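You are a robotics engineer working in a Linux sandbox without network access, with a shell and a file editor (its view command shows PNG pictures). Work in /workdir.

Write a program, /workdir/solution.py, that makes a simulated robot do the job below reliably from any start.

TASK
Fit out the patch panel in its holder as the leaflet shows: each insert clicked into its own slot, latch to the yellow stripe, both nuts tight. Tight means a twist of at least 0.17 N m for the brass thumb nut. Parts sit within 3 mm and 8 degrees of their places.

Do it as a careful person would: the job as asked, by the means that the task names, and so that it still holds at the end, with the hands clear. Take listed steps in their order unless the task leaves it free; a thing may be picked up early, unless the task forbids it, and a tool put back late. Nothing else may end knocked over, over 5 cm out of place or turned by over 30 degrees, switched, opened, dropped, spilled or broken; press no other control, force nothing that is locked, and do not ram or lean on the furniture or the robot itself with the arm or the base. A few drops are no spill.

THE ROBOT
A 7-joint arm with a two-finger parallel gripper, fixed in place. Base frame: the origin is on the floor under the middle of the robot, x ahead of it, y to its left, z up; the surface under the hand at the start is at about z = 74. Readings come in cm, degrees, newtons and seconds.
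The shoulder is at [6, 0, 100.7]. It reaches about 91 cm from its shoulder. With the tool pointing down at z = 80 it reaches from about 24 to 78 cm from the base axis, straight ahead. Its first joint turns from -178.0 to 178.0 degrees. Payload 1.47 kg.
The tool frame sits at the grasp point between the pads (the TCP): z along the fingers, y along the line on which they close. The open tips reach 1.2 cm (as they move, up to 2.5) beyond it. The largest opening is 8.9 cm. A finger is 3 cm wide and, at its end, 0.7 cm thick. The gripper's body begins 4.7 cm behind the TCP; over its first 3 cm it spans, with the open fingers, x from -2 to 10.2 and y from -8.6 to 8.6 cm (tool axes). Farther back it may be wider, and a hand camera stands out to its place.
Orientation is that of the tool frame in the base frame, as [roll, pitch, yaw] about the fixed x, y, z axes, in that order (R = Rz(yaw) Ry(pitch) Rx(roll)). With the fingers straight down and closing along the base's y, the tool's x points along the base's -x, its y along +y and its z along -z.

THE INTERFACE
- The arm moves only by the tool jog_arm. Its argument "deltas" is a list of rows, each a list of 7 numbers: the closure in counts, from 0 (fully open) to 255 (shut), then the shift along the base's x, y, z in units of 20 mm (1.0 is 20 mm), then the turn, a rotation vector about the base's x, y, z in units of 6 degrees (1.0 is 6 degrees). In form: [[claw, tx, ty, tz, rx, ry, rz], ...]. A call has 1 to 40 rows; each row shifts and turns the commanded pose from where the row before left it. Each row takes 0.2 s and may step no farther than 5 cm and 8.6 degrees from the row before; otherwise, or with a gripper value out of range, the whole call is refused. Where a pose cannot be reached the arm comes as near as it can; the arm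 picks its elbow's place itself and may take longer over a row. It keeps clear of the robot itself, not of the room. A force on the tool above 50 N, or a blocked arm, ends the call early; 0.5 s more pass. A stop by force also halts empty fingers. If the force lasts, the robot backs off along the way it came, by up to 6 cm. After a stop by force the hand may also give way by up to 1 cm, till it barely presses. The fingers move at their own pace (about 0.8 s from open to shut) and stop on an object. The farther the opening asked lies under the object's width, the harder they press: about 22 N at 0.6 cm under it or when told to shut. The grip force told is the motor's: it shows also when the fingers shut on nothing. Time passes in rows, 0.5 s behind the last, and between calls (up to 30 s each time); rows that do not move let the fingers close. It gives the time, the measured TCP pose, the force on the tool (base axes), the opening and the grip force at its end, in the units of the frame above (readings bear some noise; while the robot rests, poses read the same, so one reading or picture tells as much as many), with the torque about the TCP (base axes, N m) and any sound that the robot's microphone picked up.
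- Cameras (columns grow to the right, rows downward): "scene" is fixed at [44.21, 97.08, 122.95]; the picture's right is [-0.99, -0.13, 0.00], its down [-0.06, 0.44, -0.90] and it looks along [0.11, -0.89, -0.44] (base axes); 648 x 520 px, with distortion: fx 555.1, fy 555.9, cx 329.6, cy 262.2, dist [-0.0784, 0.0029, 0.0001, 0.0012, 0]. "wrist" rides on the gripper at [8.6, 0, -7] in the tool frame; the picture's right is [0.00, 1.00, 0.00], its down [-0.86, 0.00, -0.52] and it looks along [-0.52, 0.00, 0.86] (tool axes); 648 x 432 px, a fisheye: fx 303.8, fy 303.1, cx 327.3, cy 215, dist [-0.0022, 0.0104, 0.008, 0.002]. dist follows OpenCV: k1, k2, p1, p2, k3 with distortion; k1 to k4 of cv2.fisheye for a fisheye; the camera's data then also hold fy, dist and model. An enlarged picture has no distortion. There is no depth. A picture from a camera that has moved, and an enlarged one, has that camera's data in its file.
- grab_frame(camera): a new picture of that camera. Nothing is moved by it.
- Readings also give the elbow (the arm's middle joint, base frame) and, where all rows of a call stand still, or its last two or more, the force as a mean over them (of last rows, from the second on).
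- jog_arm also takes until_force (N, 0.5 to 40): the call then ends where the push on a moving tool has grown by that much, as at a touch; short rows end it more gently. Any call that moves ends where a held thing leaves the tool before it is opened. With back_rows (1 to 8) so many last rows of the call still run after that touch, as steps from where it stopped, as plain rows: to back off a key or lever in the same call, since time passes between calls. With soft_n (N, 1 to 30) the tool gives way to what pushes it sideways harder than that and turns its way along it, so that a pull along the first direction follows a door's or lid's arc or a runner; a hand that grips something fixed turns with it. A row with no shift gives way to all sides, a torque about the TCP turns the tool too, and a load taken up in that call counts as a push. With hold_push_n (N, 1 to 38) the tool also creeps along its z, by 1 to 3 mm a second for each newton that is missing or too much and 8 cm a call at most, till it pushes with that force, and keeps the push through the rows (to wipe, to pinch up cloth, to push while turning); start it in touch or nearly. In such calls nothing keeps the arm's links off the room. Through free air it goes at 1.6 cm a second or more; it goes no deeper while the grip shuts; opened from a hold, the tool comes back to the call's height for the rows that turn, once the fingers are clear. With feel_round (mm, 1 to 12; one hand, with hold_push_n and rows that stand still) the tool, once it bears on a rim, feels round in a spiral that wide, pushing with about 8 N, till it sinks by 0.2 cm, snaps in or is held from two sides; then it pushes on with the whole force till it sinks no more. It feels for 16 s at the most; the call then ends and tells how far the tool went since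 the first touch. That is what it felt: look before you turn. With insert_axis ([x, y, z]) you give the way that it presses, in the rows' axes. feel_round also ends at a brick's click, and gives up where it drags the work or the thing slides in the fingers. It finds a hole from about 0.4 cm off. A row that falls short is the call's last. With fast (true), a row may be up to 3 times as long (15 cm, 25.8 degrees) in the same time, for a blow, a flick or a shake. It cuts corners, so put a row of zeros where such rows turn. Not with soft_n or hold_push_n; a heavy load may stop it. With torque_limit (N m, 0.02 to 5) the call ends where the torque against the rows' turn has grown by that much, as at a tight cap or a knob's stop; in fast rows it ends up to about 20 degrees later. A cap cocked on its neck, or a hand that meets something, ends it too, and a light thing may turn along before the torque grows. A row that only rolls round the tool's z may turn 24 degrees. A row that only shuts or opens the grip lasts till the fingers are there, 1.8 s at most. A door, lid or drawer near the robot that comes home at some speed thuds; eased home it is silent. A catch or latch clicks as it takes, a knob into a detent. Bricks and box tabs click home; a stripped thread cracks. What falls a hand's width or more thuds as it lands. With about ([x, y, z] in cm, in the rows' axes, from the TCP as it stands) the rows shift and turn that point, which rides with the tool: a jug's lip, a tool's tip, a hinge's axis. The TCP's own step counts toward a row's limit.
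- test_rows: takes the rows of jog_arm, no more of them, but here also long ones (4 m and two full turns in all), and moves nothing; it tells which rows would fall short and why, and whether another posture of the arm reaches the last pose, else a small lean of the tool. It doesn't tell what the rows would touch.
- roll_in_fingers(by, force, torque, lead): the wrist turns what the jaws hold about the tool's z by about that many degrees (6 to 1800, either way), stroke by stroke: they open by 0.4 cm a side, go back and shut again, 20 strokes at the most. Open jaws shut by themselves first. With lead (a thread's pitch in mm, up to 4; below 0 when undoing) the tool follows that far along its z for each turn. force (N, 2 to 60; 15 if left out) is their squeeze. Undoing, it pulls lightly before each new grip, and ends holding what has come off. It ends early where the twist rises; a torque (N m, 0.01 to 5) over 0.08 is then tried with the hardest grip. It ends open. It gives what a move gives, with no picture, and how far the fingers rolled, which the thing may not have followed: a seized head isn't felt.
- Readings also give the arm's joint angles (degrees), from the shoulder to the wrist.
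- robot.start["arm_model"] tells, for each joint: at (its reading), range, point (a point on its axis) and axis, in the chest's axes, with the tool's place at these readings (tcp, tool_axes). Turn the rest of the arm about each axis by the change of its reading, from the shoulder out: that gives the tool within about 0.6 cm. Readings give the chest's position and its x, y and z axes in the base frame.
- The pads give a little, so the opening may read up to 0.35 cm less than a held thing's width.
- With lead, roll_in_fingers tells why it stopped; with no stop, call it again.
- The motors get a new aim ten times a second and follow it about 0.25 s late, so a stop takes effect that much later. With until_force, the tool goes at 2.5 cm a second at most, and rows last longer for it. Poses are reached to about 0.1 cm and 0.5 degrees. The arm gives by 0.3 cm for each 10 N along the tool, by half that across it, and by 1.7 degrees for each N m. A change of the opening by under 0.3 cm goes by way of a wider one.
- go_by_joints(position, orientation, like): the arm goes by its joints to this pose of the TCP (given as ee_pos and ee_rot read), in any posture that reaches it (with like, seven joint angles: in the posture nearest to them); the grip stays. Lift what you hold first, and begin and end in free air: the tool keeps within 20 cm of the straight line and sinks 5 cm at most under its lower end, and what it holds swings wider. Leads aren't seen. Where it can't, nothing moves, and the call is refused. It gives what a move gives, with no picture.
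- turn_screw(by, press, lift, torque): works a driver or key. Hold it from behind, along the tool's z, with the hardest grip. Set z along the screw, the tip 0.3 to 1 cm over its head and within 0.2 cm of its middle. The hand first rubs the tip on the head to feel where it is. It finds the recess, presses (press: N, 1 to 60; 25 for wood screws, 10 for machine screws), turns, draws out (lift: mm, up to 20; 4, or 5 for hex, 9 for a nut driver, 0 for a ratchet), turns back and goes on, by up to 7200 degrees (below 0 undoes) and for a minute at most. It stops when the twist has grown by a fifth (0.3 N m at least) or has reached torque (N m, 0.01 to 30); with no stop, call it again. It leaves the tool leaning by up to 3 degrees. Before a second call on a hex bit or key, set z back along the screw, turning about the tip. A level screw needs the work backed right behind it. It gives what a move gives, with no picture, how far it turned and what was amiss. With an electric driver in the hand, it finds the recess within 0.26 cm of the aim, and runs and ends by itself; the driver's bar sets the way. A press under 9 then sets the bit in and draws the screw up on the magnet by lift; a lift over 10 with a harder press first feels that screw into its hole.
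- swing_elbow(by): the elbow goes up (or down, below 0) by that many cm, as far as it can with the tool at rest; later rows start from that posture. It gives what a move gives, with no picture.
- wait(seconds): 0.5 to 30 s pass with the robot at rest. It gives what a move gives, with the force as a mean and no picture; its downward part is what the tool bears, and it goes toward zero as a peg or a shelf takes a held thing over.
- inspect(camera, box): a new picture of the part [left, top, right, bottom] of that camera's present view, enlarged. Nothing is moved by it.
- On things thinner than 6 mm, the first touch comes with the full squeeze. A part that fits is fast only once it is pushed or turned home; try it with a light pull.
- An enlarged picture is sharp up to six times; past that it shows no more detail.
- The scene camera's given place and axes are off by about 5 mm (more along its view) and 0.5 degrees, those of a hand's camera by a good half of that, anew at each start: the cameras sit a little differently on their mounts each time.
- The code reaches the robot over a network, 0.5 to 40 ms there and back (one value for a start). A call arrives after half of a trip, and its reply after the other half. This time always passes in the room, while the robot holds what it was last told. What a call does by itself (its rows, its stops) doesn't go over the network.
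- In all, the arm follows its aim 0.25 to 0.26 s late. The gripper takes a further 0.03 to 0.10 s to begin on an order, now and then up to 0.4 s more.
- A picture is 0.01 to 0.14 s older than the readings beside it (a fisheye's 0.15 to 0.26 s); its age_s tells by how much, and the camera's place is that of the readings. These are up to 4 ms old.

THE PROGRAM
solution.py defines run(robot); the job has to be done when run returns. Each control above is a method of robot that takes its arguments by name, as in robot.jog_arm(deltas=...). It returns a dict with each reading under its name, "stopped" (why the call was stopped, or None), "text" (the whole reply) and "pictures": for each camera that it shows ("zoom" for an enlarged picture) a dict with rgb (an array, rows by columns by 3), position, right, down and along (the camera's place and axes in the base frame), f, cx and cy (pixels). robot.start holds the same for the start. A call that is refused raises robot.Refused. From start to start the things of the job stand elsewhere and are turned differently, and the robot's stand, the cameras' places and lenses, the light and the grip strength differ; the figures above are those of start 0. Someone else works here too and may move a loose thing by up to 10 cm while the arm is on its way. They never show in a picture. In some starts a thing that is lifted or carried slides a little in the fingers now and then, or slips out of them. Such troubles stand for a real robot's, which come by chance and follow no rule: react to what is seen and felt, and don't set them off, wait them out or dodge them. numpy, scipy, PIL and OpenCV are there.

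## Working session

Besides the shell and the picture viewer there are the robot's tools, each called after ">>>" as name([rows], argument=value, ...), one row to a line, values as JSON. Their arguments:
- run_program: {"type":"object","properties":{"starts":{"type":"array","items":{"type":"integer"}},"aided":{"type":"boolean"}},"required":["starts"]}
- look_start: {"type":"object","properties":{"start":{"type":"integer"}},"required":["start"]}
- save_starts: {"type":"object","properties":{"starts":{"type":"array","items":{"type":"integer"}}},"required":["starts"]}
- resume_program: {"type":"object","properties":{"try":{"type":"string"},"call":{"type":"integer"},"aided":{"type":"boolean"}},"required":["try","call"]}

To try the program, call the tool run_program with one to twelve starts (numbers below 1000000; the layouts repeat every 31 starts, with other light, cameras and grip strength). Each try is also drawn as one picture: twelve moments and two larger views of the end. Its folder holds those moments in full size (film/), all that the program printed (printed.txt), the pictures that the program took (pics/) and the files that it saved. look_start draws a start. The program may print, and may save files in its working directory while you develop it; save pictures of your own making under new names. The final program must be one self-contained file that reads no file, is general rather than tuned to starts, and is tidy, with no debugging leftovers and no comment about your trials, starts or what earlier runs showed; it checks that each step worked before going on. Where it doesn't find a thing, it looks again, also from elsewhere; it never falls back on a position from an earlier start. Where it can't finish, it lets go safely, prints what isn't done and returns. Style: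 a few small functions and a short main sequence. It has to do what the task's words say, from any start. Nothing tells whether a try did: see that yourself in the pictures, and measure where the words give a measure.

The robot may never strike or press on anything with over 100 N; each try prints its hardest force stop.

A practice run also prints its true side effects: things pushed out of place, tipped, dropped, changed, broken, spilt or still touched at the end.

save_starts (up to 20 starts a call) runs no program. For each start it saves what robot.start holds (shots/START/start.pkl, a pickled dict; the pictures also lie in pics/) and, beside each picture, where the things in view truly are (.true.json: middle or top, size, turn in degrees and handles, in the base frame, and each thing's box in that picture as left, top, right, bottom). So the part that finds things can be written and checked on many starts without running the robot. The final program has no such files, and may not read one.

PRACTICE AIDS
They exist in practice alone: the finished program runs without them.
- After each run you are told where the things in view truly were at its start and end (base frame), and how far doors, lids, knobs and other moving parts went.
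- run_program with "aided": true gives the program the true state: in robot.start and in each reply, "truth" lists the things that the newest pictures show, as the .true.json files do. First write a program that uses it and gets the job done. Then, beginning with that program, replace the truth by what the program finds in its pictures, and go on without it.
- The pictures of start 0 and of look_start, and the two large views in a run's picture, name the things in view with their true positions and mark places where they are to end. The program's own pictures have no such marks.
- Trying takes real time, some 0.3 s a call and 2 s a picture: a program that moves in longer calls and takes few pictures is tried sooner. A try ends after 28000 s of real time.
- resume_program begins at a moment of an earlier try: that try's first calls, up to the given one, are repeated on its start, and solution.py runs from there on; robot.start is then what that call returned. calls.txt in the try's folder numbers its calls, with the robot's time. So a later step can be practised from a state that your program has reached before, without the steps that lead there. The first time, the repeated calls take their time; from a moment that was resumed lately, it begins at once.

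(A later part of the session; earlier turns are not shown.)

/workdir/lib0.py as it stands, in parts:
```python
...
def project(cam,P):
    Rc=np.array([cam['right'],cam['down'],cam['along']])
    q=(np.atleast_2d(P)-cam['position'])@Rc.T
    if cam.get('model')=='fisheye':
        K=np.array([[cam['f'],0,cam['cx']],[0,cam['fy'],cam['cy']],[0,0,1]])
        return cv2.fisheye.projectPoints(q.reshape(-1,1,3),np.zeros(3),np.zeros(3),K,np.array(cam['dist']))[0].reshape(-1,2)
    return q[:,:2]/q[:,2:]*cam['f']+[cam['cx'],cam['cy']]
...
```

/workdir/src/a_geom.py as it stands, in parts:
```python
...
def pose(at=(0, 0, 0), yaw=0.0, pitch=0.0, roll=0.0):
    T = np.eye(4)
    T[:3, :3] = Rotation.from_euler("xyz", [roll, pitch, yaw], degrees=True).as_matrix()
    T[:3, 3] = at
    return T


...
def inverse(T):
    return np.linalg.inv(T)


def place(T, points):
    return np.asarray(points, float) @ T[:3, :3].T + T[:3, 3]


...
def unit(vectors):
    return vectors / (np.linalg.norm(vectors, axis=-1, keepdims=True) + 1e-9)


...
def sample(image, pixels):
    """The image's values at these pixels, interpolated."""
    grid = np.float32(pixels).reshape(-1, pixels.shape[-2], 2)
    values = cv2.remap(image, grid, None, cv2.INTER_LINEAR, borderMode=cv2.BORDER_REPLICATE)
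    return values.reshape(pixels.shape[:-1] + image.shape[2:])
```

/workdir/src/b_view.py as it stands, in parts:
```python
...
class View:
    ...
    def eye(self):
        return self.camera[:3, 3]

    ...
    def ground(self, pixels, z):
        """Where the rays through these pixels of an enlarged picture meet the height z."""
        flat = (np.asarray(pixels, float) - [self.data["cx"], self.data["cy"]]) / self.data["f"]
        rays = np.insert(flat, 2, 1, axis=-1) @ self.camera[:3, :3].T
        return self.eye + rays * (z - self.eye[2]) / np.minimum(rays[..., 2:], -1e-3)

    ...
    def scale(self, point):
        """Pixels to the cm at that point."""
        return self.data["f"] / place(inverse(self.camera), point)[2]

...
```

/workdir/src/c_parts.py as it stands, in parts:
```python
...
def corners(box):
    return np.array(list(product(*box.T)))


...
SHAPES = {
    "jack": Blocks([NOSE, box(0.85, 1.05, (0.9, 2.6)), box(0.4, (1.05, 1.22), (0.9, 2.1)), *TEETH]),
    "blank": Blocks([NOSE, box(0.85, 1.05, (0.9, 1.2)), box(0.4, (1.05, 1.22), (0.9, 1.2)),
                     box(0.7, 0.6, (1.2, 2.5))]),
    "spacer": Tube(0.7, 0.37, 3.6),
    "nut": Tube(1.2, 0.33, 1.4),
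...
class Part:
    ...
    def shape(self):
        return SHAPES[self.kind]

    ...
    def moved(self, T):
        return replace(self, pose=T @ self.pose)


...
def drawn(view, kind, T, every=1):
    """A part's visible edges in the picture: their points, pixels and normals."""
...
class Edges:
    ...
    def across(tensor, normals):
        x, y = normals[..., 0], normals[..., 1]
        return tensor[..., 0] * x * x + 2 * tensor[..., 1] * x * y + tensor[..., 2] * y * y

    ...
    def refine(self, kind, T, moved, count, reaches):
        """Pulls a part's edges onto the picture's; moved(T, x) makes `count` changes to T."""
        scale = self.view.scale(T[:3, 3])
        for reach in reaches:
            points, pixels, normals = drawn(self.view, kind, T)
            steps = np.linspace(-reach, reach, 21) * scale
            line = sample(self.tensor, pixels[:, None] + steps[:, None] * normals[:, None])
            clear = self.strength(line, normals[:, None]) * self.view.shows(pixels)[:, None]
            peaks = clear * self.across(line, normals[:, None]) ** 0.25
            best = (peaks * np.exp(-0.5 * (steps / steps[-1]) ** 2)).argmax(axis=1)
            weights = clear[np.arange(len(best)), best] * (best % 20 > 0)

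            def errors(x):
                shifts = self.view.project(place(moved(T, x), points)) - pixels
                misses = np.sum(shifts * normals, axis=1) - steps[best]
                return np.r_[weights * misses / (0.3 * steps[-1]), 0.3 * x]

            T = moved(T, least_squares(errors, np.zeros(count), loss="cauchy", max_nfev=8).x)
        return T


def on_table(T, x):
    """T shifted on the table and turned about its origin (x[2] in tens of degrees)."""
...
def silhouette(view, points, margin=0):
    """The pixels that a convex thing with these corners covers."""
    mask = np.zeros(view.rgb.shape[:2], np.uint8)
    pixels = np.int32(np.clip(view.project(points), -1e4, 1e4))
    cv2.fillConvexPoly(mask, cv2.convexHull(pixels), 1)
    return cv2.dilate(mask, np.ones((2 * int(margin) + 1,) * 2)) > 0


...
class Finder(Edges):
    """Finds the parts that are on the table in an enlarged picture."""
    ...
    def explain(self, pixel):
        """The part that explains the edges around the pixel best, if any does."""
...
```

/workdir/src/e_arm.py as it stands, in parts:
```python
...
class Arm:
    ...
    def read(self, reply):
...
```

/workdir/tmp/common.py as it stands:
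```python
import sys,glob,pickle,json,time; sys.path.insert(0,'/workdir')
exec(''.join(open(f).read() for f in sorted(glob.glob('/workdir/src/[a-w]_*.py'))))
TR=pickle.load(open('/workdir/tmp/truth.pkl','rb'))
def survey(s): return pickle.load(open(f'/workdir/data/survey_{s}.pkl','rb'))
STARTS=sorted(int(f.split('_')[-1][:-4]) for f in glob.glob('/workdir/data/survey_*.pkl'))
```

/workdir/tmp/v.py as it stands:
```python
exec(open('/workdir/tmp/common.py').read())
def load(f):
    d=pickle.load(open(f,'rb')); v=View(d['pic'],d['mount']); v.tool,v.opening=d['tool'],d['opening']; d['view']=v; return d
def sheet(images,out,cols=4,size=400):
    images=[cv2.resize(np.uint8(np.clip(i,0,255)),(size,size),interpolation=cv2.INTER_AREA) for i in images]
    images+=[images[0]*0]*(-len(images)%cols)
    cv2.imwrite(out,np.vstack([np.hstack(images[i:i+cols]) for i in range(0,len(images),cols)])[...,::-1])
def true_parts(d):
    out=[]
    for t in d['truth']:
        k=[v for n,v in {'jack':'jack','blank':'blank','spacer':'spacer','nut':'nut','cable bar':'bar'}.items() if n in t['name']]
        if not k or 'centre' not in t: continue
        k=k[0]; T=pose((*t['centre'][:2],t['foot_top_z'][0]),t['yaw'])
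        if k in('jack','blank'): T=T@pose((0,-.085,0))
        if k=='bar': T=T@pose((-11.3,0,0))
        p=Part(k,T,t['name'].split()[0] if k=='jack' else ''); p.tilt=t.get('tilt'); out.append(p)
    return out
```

```bash
cd /workdir && cat tmp/prof.py; python -c "
import pstats
pstats.Stats('tmp/prof').sort_stats('cumtime').print_stats(32)" | cut -c1-150; nproc; free -g; cat runs/015_start1/log.txt | head -150
```

```text
exec(open("tmp/f3.py").read().rsplit("if __name__",1)[0])
import cProfile,pstats
fs=sorted(glob.glob('data/r15/s1_*look.pkl'))
cProfile.run("job(('look',fs[0])); job(('look',fs[3]))",'tmp/prof')
pstats.Stats('tmp/prof').sort_stats('cumtime').print_stats(22)
Mon Dec 21 19:35:13 2026    tmp/prof

         1584055 function calls (1582436 primitive calls) in 11.530 seconds

   Ordered by: cumulative time
   List reduced from 403 to 32 due to restriction <32>

   ncalls  tottime  percall  cumtime  percall filename:lineno(function)
        1    0.000    0.000   11.529   11.529 {built-in method builtins.exec}
        1    0.006    0.006   11.529   11.529 <string>:1(<module>)
        2    0.003    0.002   11.524    5.762 <string>:13(job)
        2    0.003    0.001   10.417    5.208 <string>:475(parts)
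       10    0.003    0.000   10.138    1.014 <string>:442(explain)
       60    0.086    0.001    6.551    0.109 <string>:421(fit)
       60    0.125    0.002    5.975    0.100 <string>:334(refine)
       50    1.391    0.028    3.552    0.071 <string>:403(search)
     6289    0.204    0.000    2.855    0.000 <string>:346(errors)
     1685    0.201    0.000    2.253    0.001 <string>:297(drawn)
    11134    0.489    0.000    1.379    0.000 <string>:121(project)
    15708    0.955    0.000    1.293    0.000 <string>:50(pose)
     6529    0.189    0.000    1.210    0.000 <string>:355(on_table)
     1599    0.551    0.000    1.186    0.001 <string>:198(outline)
    34200    1.181    0.000    1.181    0.000 {method 'reduce' of 'numpy.ufunc' objects}
        2    0.024    0.012    0.987    0.493 <string>:387(__init__)
    14569    0.046    0.000    0.774    0.000 <string>:64(inverse)


2
               total        used        free      shared  buff/cache   available
Mem:               3           0           3           0           0           3
Swap:              0           0           0
  17    35 panel [72.55, 11.04, 76.27] -90.02 mount [-0.2, 0.15, 0.46] [0.28, 0.1, 0.31]
  29    51   sees [('red jack', [-26.1, 4.5], 0.67, 9), ('blue jack', [-11.2, 7.9], 0.54, 3), ('nut', [-21.5, -5.9], 0.79, 0), ('bar', [-4.7, -18.8], 0.86, 0), ('blank', [-13.6, -8.1], 0.72, 0), ('blank', [-3.5, 7.4], 0.5, 1)]
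  29    51   sees [('blank', [-13.7, -8.1], 0.62, 1), ('bar', [-4.6, -18.8], 0.91, 0), ('nut', [-21.5, -6.0], 0.78, 0), ('spacer', [-25.9, -15.4], 0.75, 0)]
  29    51   sees [('blank', [-6.3, -8.6], 0.5, 1), ('blank', [-13.7, -8.1], 0.65, 3), ('orange jack', [2.0, -9.8], 0.5, 15), ('yellow jack', [4.8, -22.1], 0.43, 1), ('green jack', [7.5, -7.4], 0.49, 16), ('bar', [-4.7, -18.7], 0.92, 0), ('spacer', [18.1, -8.6], 0.79, 0)]
  29    51   sees [('blank', [-3.4, 7.5], 0.64, 1), ('blue jack', [-11.2, 8.0], 0.49, 16), ('green jack', [7.5, -7.4], 0.49, 7), ('orange jack', [2.0, -9.8], 0.67, 1), ('blank', [-13.7, -7.9], 0.64, 8), ('bar', [-4.7, -18.8], 0.96, 0), ('white jack', [2.6, 8.0], 0.53, 20), ('nut', [17.3, 9.5], 0.71, 0)]
  29    51   sees [('spacer', [18.2, -8.5], 0.85, 0), ('nut', [17.3, 9.5], 0.77, 0), ('green jack', [7.5, -7.4], 0.6, 2)]
  29    51   sees [('yellow jack', [4.8, -22.1], 0.57, 11), ('spacer', [18.2, -8.5], 0.66, 0)]
  29    51 STEP red jack -1.25
  32    88   sees [('red jack', [-26.1, 4.5], 0.68, 1)]
  32    88  close look red jack cost 10.7 moves [-0.04, -0.0, 0.0] ([0.06, 0.05, 0.12], 0.3, {'size': [1.7, 2.3, 3.3], 'tilt': 0, 'foot_top_z': [74.0, 77.3]})
  36    96  holds red jack 1.67 of 1.7 [-1.04, -0.0, 3.14] twist 28.7
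  41   107  set down [-18.0, -15.1]
  44   112   sees [('red jack', [-18.0, -15.1], 0.72, 1)]
  44   112  close look red jack cost 0.5 fits [0.04, 0.01, 0.0] ([0.06, -0.03, 0.12], -0.3, {'size': [1.7, 2.3, 3.3], 'tilt': 0, 'foot_top_z': [74.0, 77.3]})
  49   122  holds red jack 2.29 of 2.27 [0.03, -0.09, 3.98] twist 125.7
  51   129  in hand [0.03, -0.09, 3.98] [-0.0, 0.0, -180.0] ([0.07, -0.01, 0.06], -0.2, {'size': [1.7, 2.3, 3.3], 'tilt': 0, 'foot_top_z': [79.1, 82.5]})
  52   129  panel moved [-0.02, -0.04, 0.0] 0.03 20
  60   137  over True [0.0, -0.04, 1.27]
  61   140   press (-0.7, 12) True [0.06, 0.02, 0.02] [-0.5, 0.1, 0.8] snap
  63   142 STEP yellow jack -6.25
  66   146   sees [('yellow jack', [4.9, -22.1], 0.67, 0)]
  66   146  close look yellow jack cost 0.2 fits [-0.06, -0.1, 0.0] ([0.01, -0.1, 0.12], 0.1, {'size': [1.7, 2.3, 3.3], 'tilt': 0, 'foot_top_z': [74.0, 77.3]})
  72   154  holds yellow jack 2.28 of 2.27 [-0.05, -0.09, 3.85] twist -83.3
  74   158  in hand [-0.05, -0.09, 3.85] [0.0, -0.0, -180.0] ([0.0, -0.13, 0.04], 0.2, {'size': [1.7, 2.3, 3.3], 'tilt': 0, 'foot_top_z': [79.1, 82.4]})
  75   158  panel moved [0.04, 0.03, 0.0] 0.03 21
  80   163  over True [0.05, 0.03, 1.24]
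  81   166   press (-0.7, 12) True [0.07, 0.05, 0.69] [-0.5, -0.7, 0.0] 
  82   168   FELT [-1.82, -0.46, 3.68] snap
  84   170 STEP blue jack -8.75
  87   176   sees [('blue jack', [-11.2, 7.9], 0.67, 4)]
  87   176  close look blue jack cost 10.9 moves [-0.05, -0.02, 0.0] ([0.04, 0.05, 0.12], -1.2, {'size': [1.7, 2.3, 3.3], 'tilt': 0, 'foot_top_z': [74.0, 77.3]})
  91   183  holds blue jack 1.72 of 1.7 [-1.2, -0.0, 3.08] twist -67.2
  96   197  set down [-11.9, -15.1]
  99   203   sees [('blue jack', [-11.9, -15.0], 0.72, 3)]
  99   203  close look blue jack cost 0.5 fits [0.11, 0.0, -0.02] ([0.03, 0.04, 0.12], -0.7, {'size': [1.7, 2.3, 3.3], 'tilt': 0, 'foot_top_z': [74.0, 77.3]})
 103   210  holds blue jack 2.29 of 2.27 [0.04, -0.09, 3.94] twist 113.7
 105   216  in hand [0.04, -0.09, 3.94] [-0.0, -0.0, -180.0] ([0.03, 0.01, 0.13], 0.0, {'size': [1.7, 2.3, 3.3], 'tilt': 0, 'foot_top_z': [79.1, 82.4]})
 106   216  panel moved [-0.04, 0.05, 0.0] -0.03 16
 114   225  over True [0.05, 0.05, 1.29]
 115   228   press (-0.7, 12) True [-0.03, -0.02, 0.02] [-0.8, -0.7, 0.7] snap
 117   229 STEP orange jack 8.75
 120   234   sees [('orange jack', [2.1, -9.9], 0.66, 4)]
 120   234  close look orange jack cost 0.4 fits [-0.07, -0.03, 0.0] ([-0.05, -0.05, 0.12], -0.2, {'size': [1.7, 2.3, 3.3], 'tilt': 0, 'foot_top_z': [74.0, 77.3]})
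 126   248  holds orange jack 2.26 of 2.27 [-0.01, 0.09, 3.92] twist -14.3
 128   254  in hand [-0.01, 0.09, 3.92] [0.0, 0.0, -0.0] ([0.04, 0.07, 0.09], 0.2, {'size': [1.7, 2.3, 3.3], 'tilt': 0, 'foot_top_z': [79.2, 82.5]})
 129   254  panel moved [0.11, 0.04, 0.0] -0.02 18
 134   259  over True [0.06, -0.1, 1.19]
 135   262   press (-0.7, 12) True [-0.06, -0.07, 0.01] [0.9, 0.7, 1.4] snap
 137   264 STEP white jack 3.75
 140   269   sees [('white jack', [2.4, 7.9], 0.55, 10), ('white jack', [-1.7, 7.5], 0.46, 13)]
 140   269  close look white jack cost 9.4 moves [-0.05, 0.06, 0.0] ([-0.0, 0.03, 0.12], -0.9, {'size': [1.7, 2.3, 3.3], 'tilt': 0, 'foot_top_z': [74.0, 77.3]})
 143   281   sees [('white jack', [2.5, 7.9], 0.68, 34), ('blank', [-3.5, 7.3], 0.48, 2)]
 143   281  close look white jack cost 11.3 moves [0.03, -0.03, 0.0] ([0.03, 0.01, 0.12], -0.2, {'size': [1.7, 2.3, 3.3], 'tilt': 0, 'foot_top_z': [74.0, 77.3]})
 146   302   sees [('white jack', [2.5, 7.9], 0.62, 2)]
 146   302  close look white jack cost 12.4 moves [-0.06, -0.03, 0.0] ([-0.03, -0.03, 0.12], -0.4, {'size': [1.7, 2.3, 3.3], 'tilt': 0, 'foot_top_z': [74.0, 77.3]})
 152   314  holds white jack 1.7 of 1.7 [-0.92, 0.0, 3.19] twist -75.0
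 157   327  set down [-0.1, -9.0]
 160   333   sees [('white jack', [-0.1, -8.9], 0.56, 14), ('bar', [-4.7, -18.9], 0.56, 0)]
 160   333  close look white jack cost 0.6 fits [0.09, 0.02, 0.06] ([0.06, 0.06, 0.12], -0.4, {'size': [1.7, 2.3, 3.3], 'tilt': 0, 'foot_top_z': [74.0, 77.3]})
 166   344  holds white jack 2.29 of 2.27 [0.08, -0.08, 3.9] twist 90.2
 168   350  in hand [0.08, -0.08, 3.9] [0.0, -0.0, -180.0] ([-0.02, 0.05, 0.03], -0.4, {'size': [1.7, 2.3, 3.3], 'tilt': 1, 'foot_top_z': [79.2, 82.6]})
 169   350  panel moved [-0.01, -0.07, 0.0] -0.02 16
 174   356  over True [0.0, -0.03, 1.23]
 175   359   press (-0.7, 12) True [-0.0, -0.02, -0.01] [0.2, -0.8, 1.2] snap
 177   362 STEP green jack 1.25
 180   366   sees [('green jack', [7.5, -7.5], 0.67, 10)]
 180   366  close look green jack cost 0.2 fits [-0.07, -0.07, 0.0] ([0.03, -0.07, 0.12], -0.1, {'size': [1.7, 2.3, 3.3], 'tilt': 0, 'foot_top_z': [74.0, 77.3]})
 186   375  holds green jack 2.29 of 2.27 [-0.02, 0.08, 3.98] twist -104.9
 188   382  in hand [-0.02, 0.08, 3.98] [0.0, -0.0, 0.0] ([0.03, 0.03, 0.12], 0.1, {'size': [1.7, 2.3, 3.3], 'tilt': 1, 'foot_top_z': [79.3, 82.6]})
 189   382  panel moved [-0.03, 0.05, 0.0] -0.06 16
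 194   388  over True [0.0, 0.05, 1.3]
 195   390   press (-0.7, 12) True [0.02, -0.0, 0.77] [-1.1, 0.2, 1.3] 
 196   393   FELT [-2.31, 0.56, 5.42] snap
 198   394 STEP blank -3.75
 201   399   sees [('blank', [-13.7, -8.0], 0.63, 3)]
 201   399  close look blank cost 0.1 fits [-0.02, -0.06, 0.0] ([0.1, -0.04, 0.12], 0.1, {'size': [1.7, 2.3, 2.5], 'tilt': 0, 'foot_top_z': [74.0, 76.5]})
 206   413  holds blank 1.18 of 1.2 [-0.04, 0.0, 3.87] twist 107.6
 208   416  in hand [-0.04, 0.0, 3.87] [0.0, 0.0, -0.0] ([-0.04, -0.06, 0.07], -0.1, {'size': [1.7, 2.3, 2.5], 'tilt': 0, 'foot_top_z': [79.3, 81.8]})
 209   416  panel moved [0.04, -0.09, 0.0] 0.06 18
 215   422  over True [-0.08, 0.02, 1.25]
 216   425   press (-0.7, 12) True [-0.07, 0.12, 0.75] [-0.6, 0.2, 0.3] 
 217   428   FELT [-2.94, -1.23, 5.7] snap
 219   430 STEP blank 6.25
 221   439   sees [('blank', [-3.5, 7.5], 0.65, 2)]
 224   449   sees [('blank', [-3.6, 7.5], 0.6, 2)]
 224   449  close look blank cost 9.7 moves [-0.02, 0.03, 0.0] ([0.03, 0.07, 0.12], 1.4, {'size': [1.7, 2.3, 2.5], 'tilt': 0, 'foot_top_z': [74.0, 76.5]})
 230   458  holds blank 1.68 of 1.7 [-0.55, 0.0, 3.16] twist -44.2
 235   469  set down [0.1, -8.9]
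 238   474   sees [('blank', [0.1, -8.9], 0.64, 6), ('blank', [-5.7, -9.8], 0.5, 1)]
 238   474  close look blank cost 0.6 fits [0.02, -0.0, -0.0] ([0.04, -0.01, 0.12], -0.3, {'size': [1.7, 2.3, 2.5], 'tilt': 0, 'foot_top_z': [74.0, 76.5]})
 244   489  holds blank 1.21 of 1.2 [0.02, 0.0, 3.86] twist 89.9
 246   492  in hand [0.02, 0.0, 3.86] [0.0, -0.0, -0.0] ([-0.04, -0.01, 0.13], -0.2, {'size': [1.7, 2.3, 2.5], 'tilt': 0, 'foot_top_z': [79.1, 81.6]})
 247   492  panel moved [-0.1, 0.12, 0.0] -0.02 8
 254   499  over True [0.03, 0.03, 1.21]
 255   501   press (-0.7, 12) True [-0.02, 0.03, 0.79] [-1.5, -0.1, 0.0] 
 256   506   FELT [-3.97, -0.22, 6.3] snap
 258   508 STEP spacer -11.3
 261   513   sees [('spacer', [-25.9, -15.4], 0.62, 0), ('white jack', [-28.5, -19.6], 0.53, 2), ('white jack', [-29.8, -14.4], 0.57, 20)]
 261   513  close look spacer cost 0.0 fits [0.06, -0.03, 0.0] ([0.11, -0.05, 0.07], 118.2, {'size': [1.4, 1.4, 3.6], 'tilt': 0, 'foot_top_z': [74.0, 77.6]})
 264   523   sees [('spacer', [18.3, -8.6], 0.61, 0)]
 264   523  close look spacer cost 0.0 fits [-0.01, -0.09, 0.0] ([0.04, -0.04, 0.07], 155.9, {'size': [1.4, 1.4, 3.6], 'tilt': 0, 'foot_top_z': [74.0, 77.6]})
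 270   532  holds spacer 1.4 of 1.4 [0.06, 0.0, 4.55] twist 81.3
 272   535  in hand [0.06, 0.0, 4.55] [-0.0, 0.0, -0.0] ([0.02, -0.06, 0.03], 6.7, {'size': [1.4, 1.4, 3.6], 'tilt': 0, 'foot_top_z': [82.9, 86.5]})
 273   535  panel moved [0.01, -0.09, 0.0] 0.19 15
 279   541  over True [-0.03, -0.02, 6.13]
 280   543   press (5.2, 4) False [-0.06, -0.1, 5.15] [0.3, -1.1, 0.3] snap
 281   545   press (0.9, 6) False [-0.06, -0.09, 0.98] [1.0, -2.4, 0.9] snap
 282   548   press (-0.5, 4) True [-0.07, -0.11, -0.02] [0.3, -1.6, 0.6] snap
 284   549 STEP spacer 11.3
 287   553   sees [('spacer', [-25.9, -15.3], 0.67, 0), ('white jack', [-30.6, -17.5], 0.48, 10), ('blank', [-31.0, -11.4], 0.53, 2)]
 287   553  close look spacer cost 0.4 fits [0.0, -0.04, 0.0] ([0.11, -0.09, 0.07], 131.6, {'size': [1.4, 1.4, 3.6], 'tilt': 0, 'foot_top_z': [74.0, 77.6]})
 291   565  holds spacer 1.39 of 1.4 [-0.03, 0.0, 4.54] twist 109.7
 293   569  in hand [-0.03, 0.0, 4.54] [-0.0, -0.0, 0.0] ([0.01, -0.11, -0.0], 57.4, {'size': [1.4, 1.4, 3.6], 'tilt': 1, 'foot_top_z': [82.7, 86.4]})
 294   569  panel moved [0.02, -0.01, 0.0] -0.07 6
 298   573  over True [-0.0, -0.03, 6.15]
 299   575   press (5.2, 4) False [-0.0, -0.0, 5.17] [0.1, 0.3, -0.3] snap
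 300   577   press (0.9, 6) False [-0.02, -0.04, 0.89] [0.5, -0.6, 0.5] snap
 301   579   press (-0.5, 4) True [-0.05, -0.04, -0.02] [-0.5, -0.9, 0.0] snap
 303   581 STEP bar -11.3
 306   586   sees [('bar', [-4.7, -18.8], 0.89, 0)]
 306   586  close look bar cost 0.5 fits [0.01, -0.0, 0.0] ([0.08, -0.01, 0.07], -179.6, {'size': [24.6, 1.4, 1.0], 'tilt': 0, 'foot_top_z': [74.0, 75.0]})
 312   594  holds bar 1.4 of 1.4 [8.87, 0.0, 2.73] twist 8.1
 314   598  in hand [8.87, 0.0, 2.73] [0.0, -0.0, -180.0] ([0.04, 0.09, 0.02], 179.7, {'size': [24.6, 1.4, 1.0], 'tilt': 1, 'foot_top_z': [82.7, 83.9]})
 315   598  panel moved [-0.1, -0.03, 0.0] 0.06 18
 320   603  over True [-0.04, 0.0, 2.57]
 321   605   press (1.6, 4) False [-0.07, -0.03, 1.63] [-0.1, 0.6, -1.2] snap
 322   606   press (0.9, 6) False [0.04, -0.04, 0.91] [0.7, -0.5, -0.4] snap
 323   608   press (-0.5, 4) True [-0.05, 0.07, -0.02] [0.3, 0.4, -0.4] snap
 325   610 STEP nut -11.3
 328   614   sees [('nut', [-21.4, -5.9], 0.8, 0)]
 328   614  close look nut cost 0.0 fits [-0.03, 0.01, 0.0] ([0.07, 0.05, 0.07], -169.3, {'size': [2.4, 2.4, 1.4], 'tilt': 0, 'foot_top_z': [74.0, 75.4]})
 334   623  holds nut 2.34 of 2.4 [0.11, 0.0, 2.7] twist -77.3
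 336   625  in hand [0.11, 0.0, 2.7] [-0.0, 0.0, -0.0] ([-0.03, 0.05, 0.08], -78.7, {'size': [2.4, 2.4, 1.4], 'tilt': 0, 'foot_top_z': [82.7, 84.1]})
 337   625  panel moved [-0.01, 0.04, 0.0] 0.06 20
 342   630  over True [-0.03, 0.01, 1.46]
 343   632   press (0.6, 4) False [-0.04, 0.06, 0.59] [0.9, -0.1, 0.2] snap
 344   633   press (0.9, 6) False [-0.06, 0.06, 0.87] [-0.3, -0.6, -0.4] snap
 345   635   press (-0.5, 4) True [-0.03, 0.04, 0.56] [1.7, 0.6, 0.2] snap
 437   771  tight 0.22 0.1
 439   774 STEP nut 11.3
 442   779   sees [('nut', [17.4, 9.4], 0.77, 0)]
 442   779  close look nut cost 9.4 moves [-0.04, 0.02, 0.0] ([0.05, 0.07, 0.07], -47.2, {'size': [2.4, 2.4, 1.4], 'tilt': 0, 'foot_top_z': [74.0, 75.4]})
 447   787  holds nut 2.31 of 2.4 [-0.47, -0.0, 3.08] twist -32.0
 452   798  set down [20.9, -5.9]
 455   802   sees [('nut', [20.9, -5.9], 0.71, 0)]
 455   802  close look nut cost 0.0 fits [0.03, -0.0, -0.0] ([0.04, 0.02, 0.07], -83.0, {'size': [2.4, 2.4, 1.4], 'tilt': 0, 'foot_top_z': [74.0, 75.4]})
 458   808  holds nut 2.37 of 2.4 [0.01, 0.0, 2.75] twist -85.8
 460   810  in hand [0.01, 0.0, 2.75] [-0.0, 0.0, -0.0] ([-0.04, 0.05, 0.01], -52.3, {'size': [2.4, 2.4, 1.4], 'tilt': 1, 'foot_top_z': [82.7, 84.2]})
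 461   810  panel moved [0.12, -0.08, 0.0] -0.16 15
 466   815  over True [-0.02, -0.06, 1.57]
```

```bash
cd /workdir && python - <<'EOF'
import re
p='src/c_parts.py'; s=open(p).read()
a=s.index("            weights = clear[np.arange(len(best)), best]")
b=s.index("        return T\n\n\ndef on_table")
s=s[:a]+'''            weights = clear[np.arange(len(best)), best] * (best % 20 > 0) / (0.3 * steps[-1])
            shifts = [self.view.project(place(moved(T, 0.01 * x), points)) - pixels
                      for x in np.eye(count)]
            slopes = 100 * np.sum(np.multiply(shifts, normals), axis=-1) * weights
            misses, x = steps[best] * weights, np.zeros(count)
            for _ in range(6):
                trusted = slopes / (1 + (x @ slopes - misses) ** 2)
                x = np.linalg.solve(trusted @ slopes.T + 0.1 * np.eye(count), trusted @ misses)
            T = moved(T, x)
'''+s[b:]
open(p,'w').write(s)
EOF
export OMP_NUM_THREADS=1; time python tmp/prof.py | head -24 | cut -c1-120; nohup python tmp/f3.py > tmp/f3.out 2>&1 &
cd /workdir; cat > tmp/l1.py <<'EOF'
exec(open('/workdir/tmp/v.py').read())
# close looks of inserts
items=[]
for f in sorted(glob.glob('data/r15/*look.pkl')):
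    d=load(f); v=d['view']; c=v.ground(np.divide(v.rgb.shape[1::-1],2),75.5)
    if v.scale(c)<45: continue
    ps=[p for p in true_parts(d) if p.kind in('jack','blank') and np.linalg.norm(p.middle-c)<1.5]
    if ps: items.append((f,ps[0]))
print(len(items))
ims=[]
for f,p in items[::2][:24]:
    d=load(f); v=d['view']; ctr=v.project(p.middle); h=int(2.2*v.scale(p.middle))
    ims.append(cv2.getRectSubPix(np.uint8(v.rgb),(2*h,2*h),tuple(map(float,ctr))))
sheet(ims,'tmp/o.png',6,260)
pickle.dump([f for f,p in items],open('tmp/close.pkl','wb'))
EOF
python tmp/l1.py
```

```text
Mon Dec 21 19:37:01 2026    tmp/prof

         559527 function calls (559463 primitive calls) in 4.773 seconds

   Ordered by: cumulative time
   List reduced from 306 to 22 due to restriction <22>

   ncalls  tottime  percall  cumtime  percall filename:lineno(function)
        1    0.000    0.000    4.773    4.773 {built-in method builtins.exec}
        1    0.004    0.004    4.773    4.773 <string>:1(<module>)
        2    0.003    0.001    4.769    2.385 <string>:13(job)
        2    0.001    0.001    3.917    1.958 <string>:476(parts)
       10    0.002    0.000    3.704    0.370 <string>:443(explain)
       50    0.863    0.017    2.256    0.045 <string>:404(search)
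     1685    0.129    0.000    1.557    0.001 <string>:297(drawn)
       60    0.067    0.001    1.424    0.024 <string>:422(fit)
       60    0.143    0.002    0.980    0.016 <string>:334(refine)
     1599    0.354    0.000    0.861    0.001 <string>:198(outline)
    13611    0.758    0.000    0.758    0.000 {method 'reduce' of 'numpy.ufunc' objects}
        2    0.018    0.009    0.732    0.366 <string>:388(__init__)
     5565    0.148    0.000    0.423    0.000 <string>:121(project)
        2    0.058    0.029    0.321    0.160 <string>:309(__init__)
     9000    0.017    0.000    0.299    0.000 <string>:64(inverse)
      489    0.155    0.000    0.283    0.001 <string>:321(strength)
50
real	0m5.603s
user	0m5.310s
sys	0m0.223s
```

View /workdir/tmp/o.png

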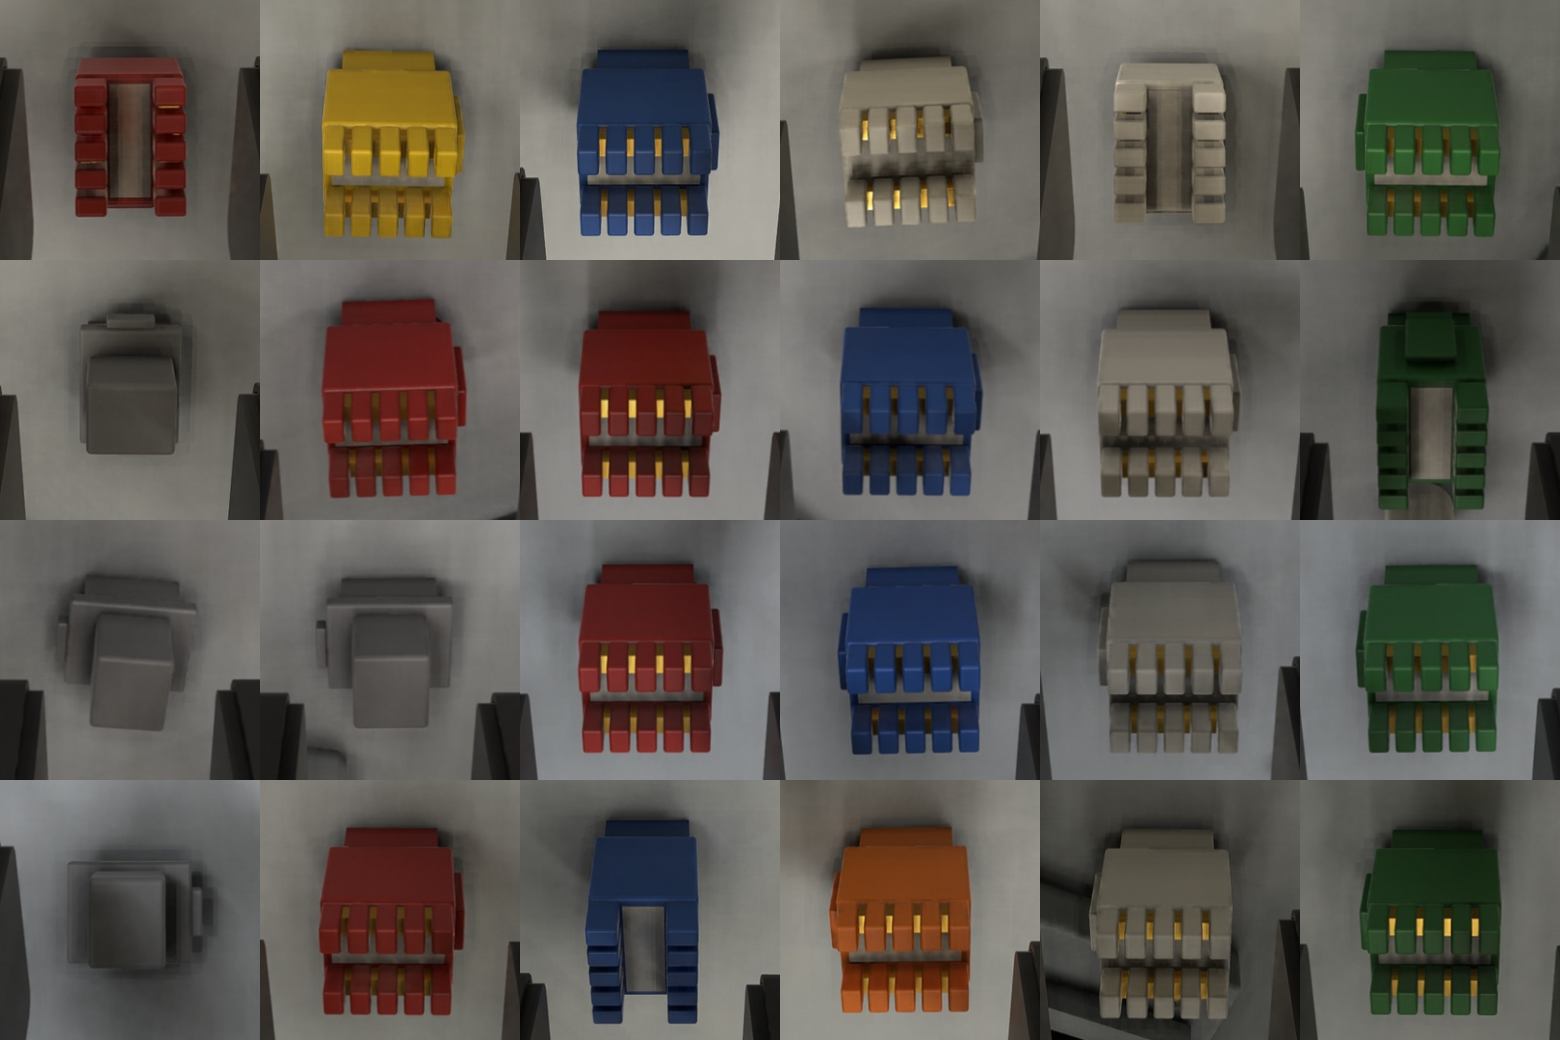

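```bash
cd /workdir; cat > tmp/l2.py <<'EOF'
exec(open('/workdir/tmp/v.py').read())
import os
def latch_score(F,kind,T):
    v=F.view; sh=SHAPES[kind]; latch=sh.boxes[2]
    rest=np.any([silhouette(v,place(T,corners(b)),0.07*F.scale) for i,b in enumerate(sh.boxes) if i!=2],axis=0)
    pts,px,n=drawn(v,kind,T)
    keep=(pts[:,1]>1.2)&(sample(np.float32(rest),px)<.5)
    if keep.sum()<4: return 0,0
    px,n=px[keep],n[keep]
    out=unit(v.project(place(T,(0,1.3,1.2)))-v.project(place(T,(0,1.2,1.2))))
    best=0
    for s in np.linspace(-.04,.05,7):
        t=sample(F.tensor,px+s*F.scale*out)
        best=max(best,np.mean(np.sqrt(F.across(t,n))*(F.across(t,n)/(t[:,0]+t[:,2]+1e-9))**2))
    return best,keep.sum()
for f in pickle.load(open('tmp/close.pkl','rb')):
    d=load(f); v=d['view']; c=v.ground(np.divide(v.rgb.shape[1::-1],2),75.5)
    p=[p for p in true_parts(d) if p.kind in('jack','blank') and np.linalg.norm(p.middle-c)<1.5][0]
    F=Finder(v,d['panel'][2,3]-2.2,d['tint']); q=F.explain(v.project(p.middle))
    if q is None or q.kind!=p.kind: print(f,p.name,'MISSED',q and q.name); continue
    right=q.pose if (inverse(q.pose)@p.pose)[0,0]>0 else q.pose@pose(yaw=180)
    eye=place(inverse(right),v.eye); off=np.degrees(np.arctan2(eye[1],np.hypot(eye[0],eye[2])))
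    a,b=latch_score(F,p.kind,right),latch_score(F,p.kind,right@pose(yaw=180))
    print(f[9:-9],'%-12s off %5.1f  old %s %4.1f  true %.3f(%d) false %.3f(%d) match %.2f'%(p.name,off,'ok ' if right is q.pose else 'BAD',q.sureness,*a,*b,q.match),(inverse(p.pose)@right)[:2,3].round(2))
EOF
OMP_NUM_THREADS=1 python tmp/l2.py
```

```text
s1_v0032 red jack     off -12.0  old ok   1.1  true 0.000(0) false 0.200(5) match 0.67 [ 0.03 -0.07]
s1_v0044 red jack     off  -0.8  old ok   1.2  true 1.123(17) false 0.248(18) match 0.72 [-0.02 -0.06]
s1_v0066 yellow jack  off  -1.3  old ok   0.4  true 0.563(17) false 0.144(18) match 0.66 [ 0.09 -0.04]
s1_v0087 blue jack    off  -6.7  old ok   3.8  true 0.000(0) false 0.051(10) match 0.66 [-0.03 -0.06]
s1_v0099 blue jack    off  -0.5  old ok   2.8  true 1.019(17) false 0.186(18) match 0.72 [ 0.04 -0.03]
s1_v0120 orange jack  off   0.8  old ok   3.7  true 1.024(18) false 0.207(17) match 0.66 [-0.07 -0.02]
s1_v0140 white jack   off   0.7  old ok  10.2  true 0.228(17) false 0.034(11) match 0.55 [ 0.01 -0.03]
s1_v0143 white jack   off  44.5  old ok  34.2  true 0.000(0) false 0.000(0) match 0.68 [-0.03 -0.01]
s1_v0146 white jack   off -12.2  old ok   2.1  true 0.000(0) false 0.163(5) match 0.62 [0.02 0.04]
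s1_v0160 white jack   off  -0.2  old ok  13.3  true 0.567(17) false 0.027(17) match 0.56 [ 0.06 -0.06]
s1_v0180 green jack   off   1.4  old ok   9.6  true 0.761(18) false 0.075(17) match 0.67 [-0.07  0.  ]
s1_v0201 blank        off   1.2  old ok   3.7  true 0.267(8) false 0.075(6) match 0.63 [0.04 0.1 ]
data/r15/s1_v0224_look.pkl blank MISSED None
s1_v0238 blank        off   1.0  old ok   6.3  true 0.297(7) false 0.054(6) match 0.64 [0.01 0.04]
s23_v0032 red jack     off   0.8  old ok   2.1  true 0.899(18) false 0.184(17) match 0.64 [-0.04  0.02]
s23_v0046 red jack     off  -0.5  old BAD  0.1  true 0.706(17) false 0.205(18) match 0.70 [-0.08 -0.  ]
s23_v0099 red jack     off  -1.1  old ok   0.2  true 0.946(17) false 0.256(18) match 0.69 [ 0.03 -0.01]
s23_v0117 yellow jack  off   0.1  old ok   1.4  true 0.478(18) false 0.125(17) match 0.65 [-0.05 -0.02]
s23_v0140 blue jack    off  -1.3  old ok   1.1  true 0.737(17) false 0.210(18) match 0.67 [ 0.01 -0.07]
s23_v0162 orange jack  off   1.5  old ok   2.9  true 0.505(18) false 0.164(17) match 0.63 [0.01 0.07]
s23_v0180 white jack   off  -0.6  old ok   6.5  true 0.331(17) false 0.047(18) match 0.67 [ 0.05 -0.1 ]
s23_v0202 green jack   off  -0.0  old ok   1.0  true 0.745(17) false 0.210(17) match 0.66 [-0.01 -0.07]
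s23_v0205 green jack   off  31.4  old ok  17.1  true 0.000(0) false 0.000(0) match 0.68 [-0.01 -0.07]
s23_v0218 green jack   off  -0.6  old ok   1.5  true 0.726(17) false 0.169(18) match 0.65 [-0.03 -0.05]
s23_v0238 blank        off   3.8  old ok   8.6  true 0.128(12) false 0.024(6) match 0.67 [0.08 0.02]
s23_v0264 blank        off   1.3  old ok   5.0  true 0.206(8) false 0.025(6) match 0.69 [0.02 0.03]
s23_v0272 blank        off   0.8  old ok   3.1  true 0.187(7) false 0.065(6) match 0.68 [0.09 0.07]
s2_v0032 red jack     off   0.3  old BAD  0.0  true 0.798(18) false 0.215(17) match 0.65 [ 0.04 -0.04]
s2_v0081 red jack     off   0.8  old ok   1.6  true 0.974(18) false 0.202(17) match 0.71 [-0.06  0.05]
s2_v0102 yellow jack  off   0.2  old ok   1.8  true 0.390(18) false 0.119(17) match 0.67 [0.03 0.02]
s2_v0125 blue jack    off  -0.6  old ok   1.8  true 0.817(17) false 0.149(18) match 0.69 [-0.01  0.01]
s2_v0148 orange jack  off  -1.0  old ok   3.0  true 0.839(17) false 0.137(18) match 0.64 [-0.01 -0.08]
s2_v0169 white jack   off   0.6  old ok   8.3  true 0.282(18) false 0.029(17) match 0.61 [ 0.07 -0.06]
s2_v0192 green jack   off  -7.6  old BAD  5.1  true 0.000(0) false 0.053(32) match 0.60 [-0.02 -0.1 ]
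s2_v0238 green jack   off  -0.5  old ok   0.4  true 0.900(17) false 0.195(18) match 0.70 [0.04 0.05]
s2_v0258 blank        off   0.1  old ok   3.5  true 0.110(6) false 0.047(6) match 0.68 [ 0.03 -0.01]
s2_v0275 blank        off   1.7  old ok  11.4  true 0.497(5) false 0.049(5) match 0.59 [ 0.05 -0.  ]
s2_v0287 blank        off   0.8  old ok   3.5  true 0.157(7) false 0.037(6) match 0.64 [-0.03  0.02]
s8_v0032 red jack     off   1.1  old ok   2.3  true 0.906(18) false 0.179(17) match 0.64 [-0.    0.01]
s8_v0050 yellow jack  off  -1.0  old ok   2.4  true 0.847(17) false 0.146(18) match 0.68 [ 0.03 -0.01]
s8_v0071 blue jack    off -35.5  old ok  16.3  true 0.000(0) false 0.000(0) match 0.65 [0.06 0.  ]
s8_v0085 blue jack    off  -0.9  old ok   0.8  true 0.778(17) false 0.162(18) match 0.72 [-0.05 -0.03]
s8_v0108 orange jack  off  -1.5  old BAD  0.6  true 0.795(16) false 0.217(18) match 0.67 [0.03 0.09]
s8_v0159 orange jack  off  -1.5  old ok   1.0  true 0.720(17) false 0.165(18) match 0.65 [-0.05 -0.03]
s8_v0185 white jack   off  -0.9  old ok   0.3  true 0.594(17) false 0.177(18) match 0.63 [-0.07  0.07]
s8_v0209 green jack   off  16.4  old ok   5.3  true 0.199(5) false 0.000(0) match 0.67 [ 0.06 -0.02]
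s8_v0222 green jack   off  -1.1  old BAD  0.9  true 0.786(17) false 0.260(18) match 0.67 [-0.03 -0.02]
s8_v0268 green jack   off  -1.1  old ok   0.6  true 0.813(17) false 0.180(18) match 0.72 [0.06 0.01]
s8_v0291 blank        off  -1.1  old ok   1.7  true 0.215(6) false 0.079(7) match 0.64 [0.01 0.01]
s8_v0311 blank        off   1.1  old ok   1.2  true 0.211(8) false 0.035(6) match 0.58 [ 0.07 -0.02]
```

```bash
cd /workdir; cat > tmp/h1.py <<'EOF'
exec(open('/workdir/tmp/v.py').read())
fs=sorted(glob.glob('data/r15/s1_*held.pkl'))+sorted(glob.glob('data/r15/s8_*held.pkl'))[-11:]
sheet([load(f)['view'].rgb for f in fs[:24]],'tmp/o.png',6,260)
EOF
OMP_NUM_THREADS=1 python tmp/h1.py; cat tmp/f3.out; ls -la tmp/finds.pkl; cat tmp/s1.py tmp/s2.py
```

```text
exec(open('tmp/v.py').read())
fs=['runs/015_start2/v0032_look.pkl','runs/015_start2/v0192_look.pkl','runs/015_start8/v0108_look.pkl','runs/015_start23/v0046_look.pkl','runs/015_start8/v0182_look.pkl','runs/015_start8/v0204_look.pkl','runs/015_start23/v0258_look.pkl','runs/015_start1/v0201_look.pkl',
'runs/015_start1/v0051_held.pkl','runs/015_start1/v0208_held.pkl','runs/015_start1/v0272_held.pkl','runs/015_start1/v0314_held.pkl']
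sheet([load(f)['view'].rgb for f in fs],'tmp/o.png')
exec(open('tmp/v.py').read())
fs=['runs/015_start2/v0032_look.pkl','runs/015_start2/v0192_look.pkl','runs/015_start8/v0108_look.pkl','runs/015_start1/v0201_look.pkl']
ims=[];ims2=[]
for f in fs:
    d=load(f); v=d['view']; F=Finder(v,d['panel'][2,3]-2.2,d['tint'])
    t=min(true_parts(d),key=lambda p:np.linalg.norm(v.project(p.middle)-324))
    p=F.fit(t.kind,raised(t.pose,F.table-74)); c=v.project(p.middle).astype(int)
    im=cv2.resize(v.rgb[c[1]-125:c[1]+125,c[0]-125:c[0]+125],(750,750),interpolation=cv2.INTER_CUBIC); im=255*(im.clip(0,255)/255)**.7
    ims2.append(im.copy())
    _,px,n=drawn(v,p.kind,p.pose); r=F.rate(p.kind,p.pose)
    for q,a in zip(px,r): cv2.circle(im,(((q-c+125)+.5)*3).astype(int).tolist(),3,(255*(1-float(a)),255*float(a),255),-1)
    ims.append(im)
sheet(ims2+ims,'tmp/o.png',4,450)ls: cannot access 'tmp/finds.pkl': No such file or directory
```

View /workdir/tmp/o.png

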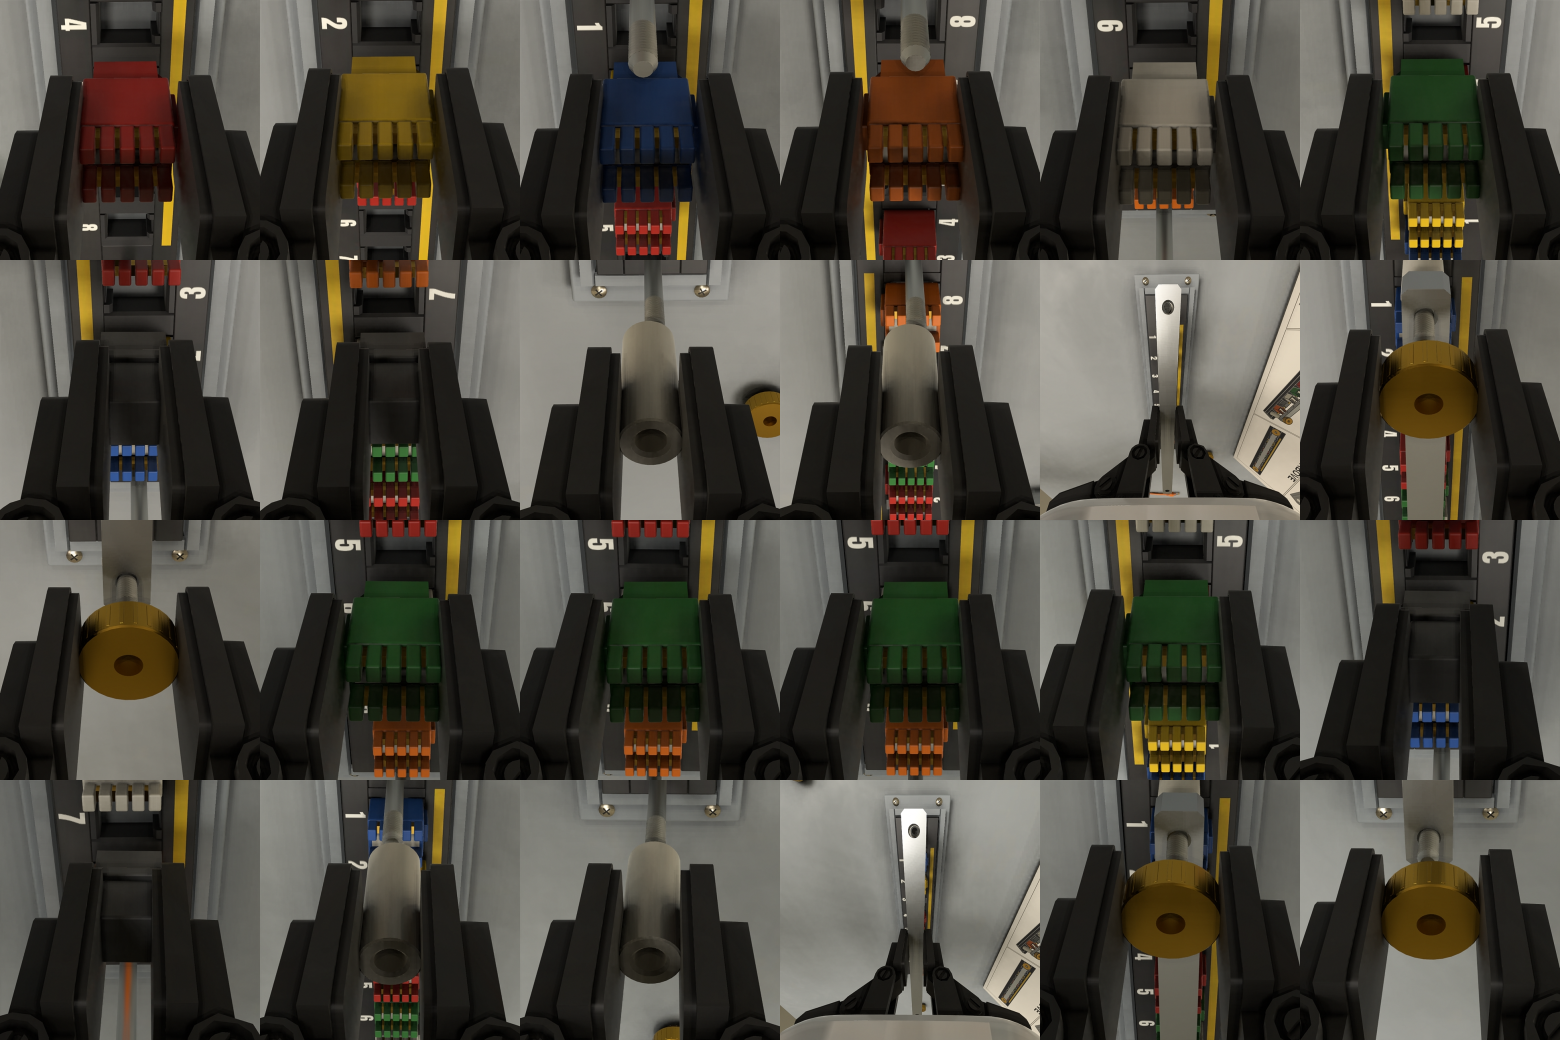

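```bash
cd /workdir; sleep 120; cat tmp/f3.out; ls -la tmp/finds.pkl; cat > tmp/f4.py <<'EOF'
exec(open('/workdir/tmp/v.py').read())
R=pickle.load(open('tmp/finds.pkl','rb'))
for k in ('white jack','jack','blank','spacer','nut','bar'):
    sel=[r for r in R if (r['name']==k or (k=='jack' and 'jack' in r['name'] and r['name']!='white jack'))]
    for ok in (True,False):
        s=[r for r in sel if r['ok']==ok]
        if s: print(k,ok,len(s),*['%s %s'%(f,np.percentile([r[f] for r in s],[0,5,50,95,100]).round(2)) for f in('match','weak','ring','inside')])
bad=[r for r in R if not r['ok']]
ims=[]
for i,r in enumerate(bad[:60]):
    im=cv2.resize(r['crop'],(160,160)); 
    cv2.putText(im,'%d %s %d,%d'%(i,r['name'][:8],*r['uv']),(2,12),0,.4,(255,255,0),1); cv2.putText(im,'%.2f %.2f %.2f %.2f'%(r['match'],r['weak'],r['ring'],r['inside']),(2,154),0,.4,(255,255,0),1); ims.append(im)
sheet(ims,'tmp/o.png',10,160)
EOF
python tmp/f4.py
```

```text
ls: cannot access 'tmp/finds.pkl': No such file or directory
Traceback (most recent call last):
  File "/workdir/tmp/f4.py", line 2, in <module>
    R=pickle.load(open('tmp/finds.pkl','rb'))
                  ~~~~^^^^^^^^^^^^^^^^^^^^^^
FileNotFoundError: [Errno 2] No such file or directory: 'tmp/finds.pkl'
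```

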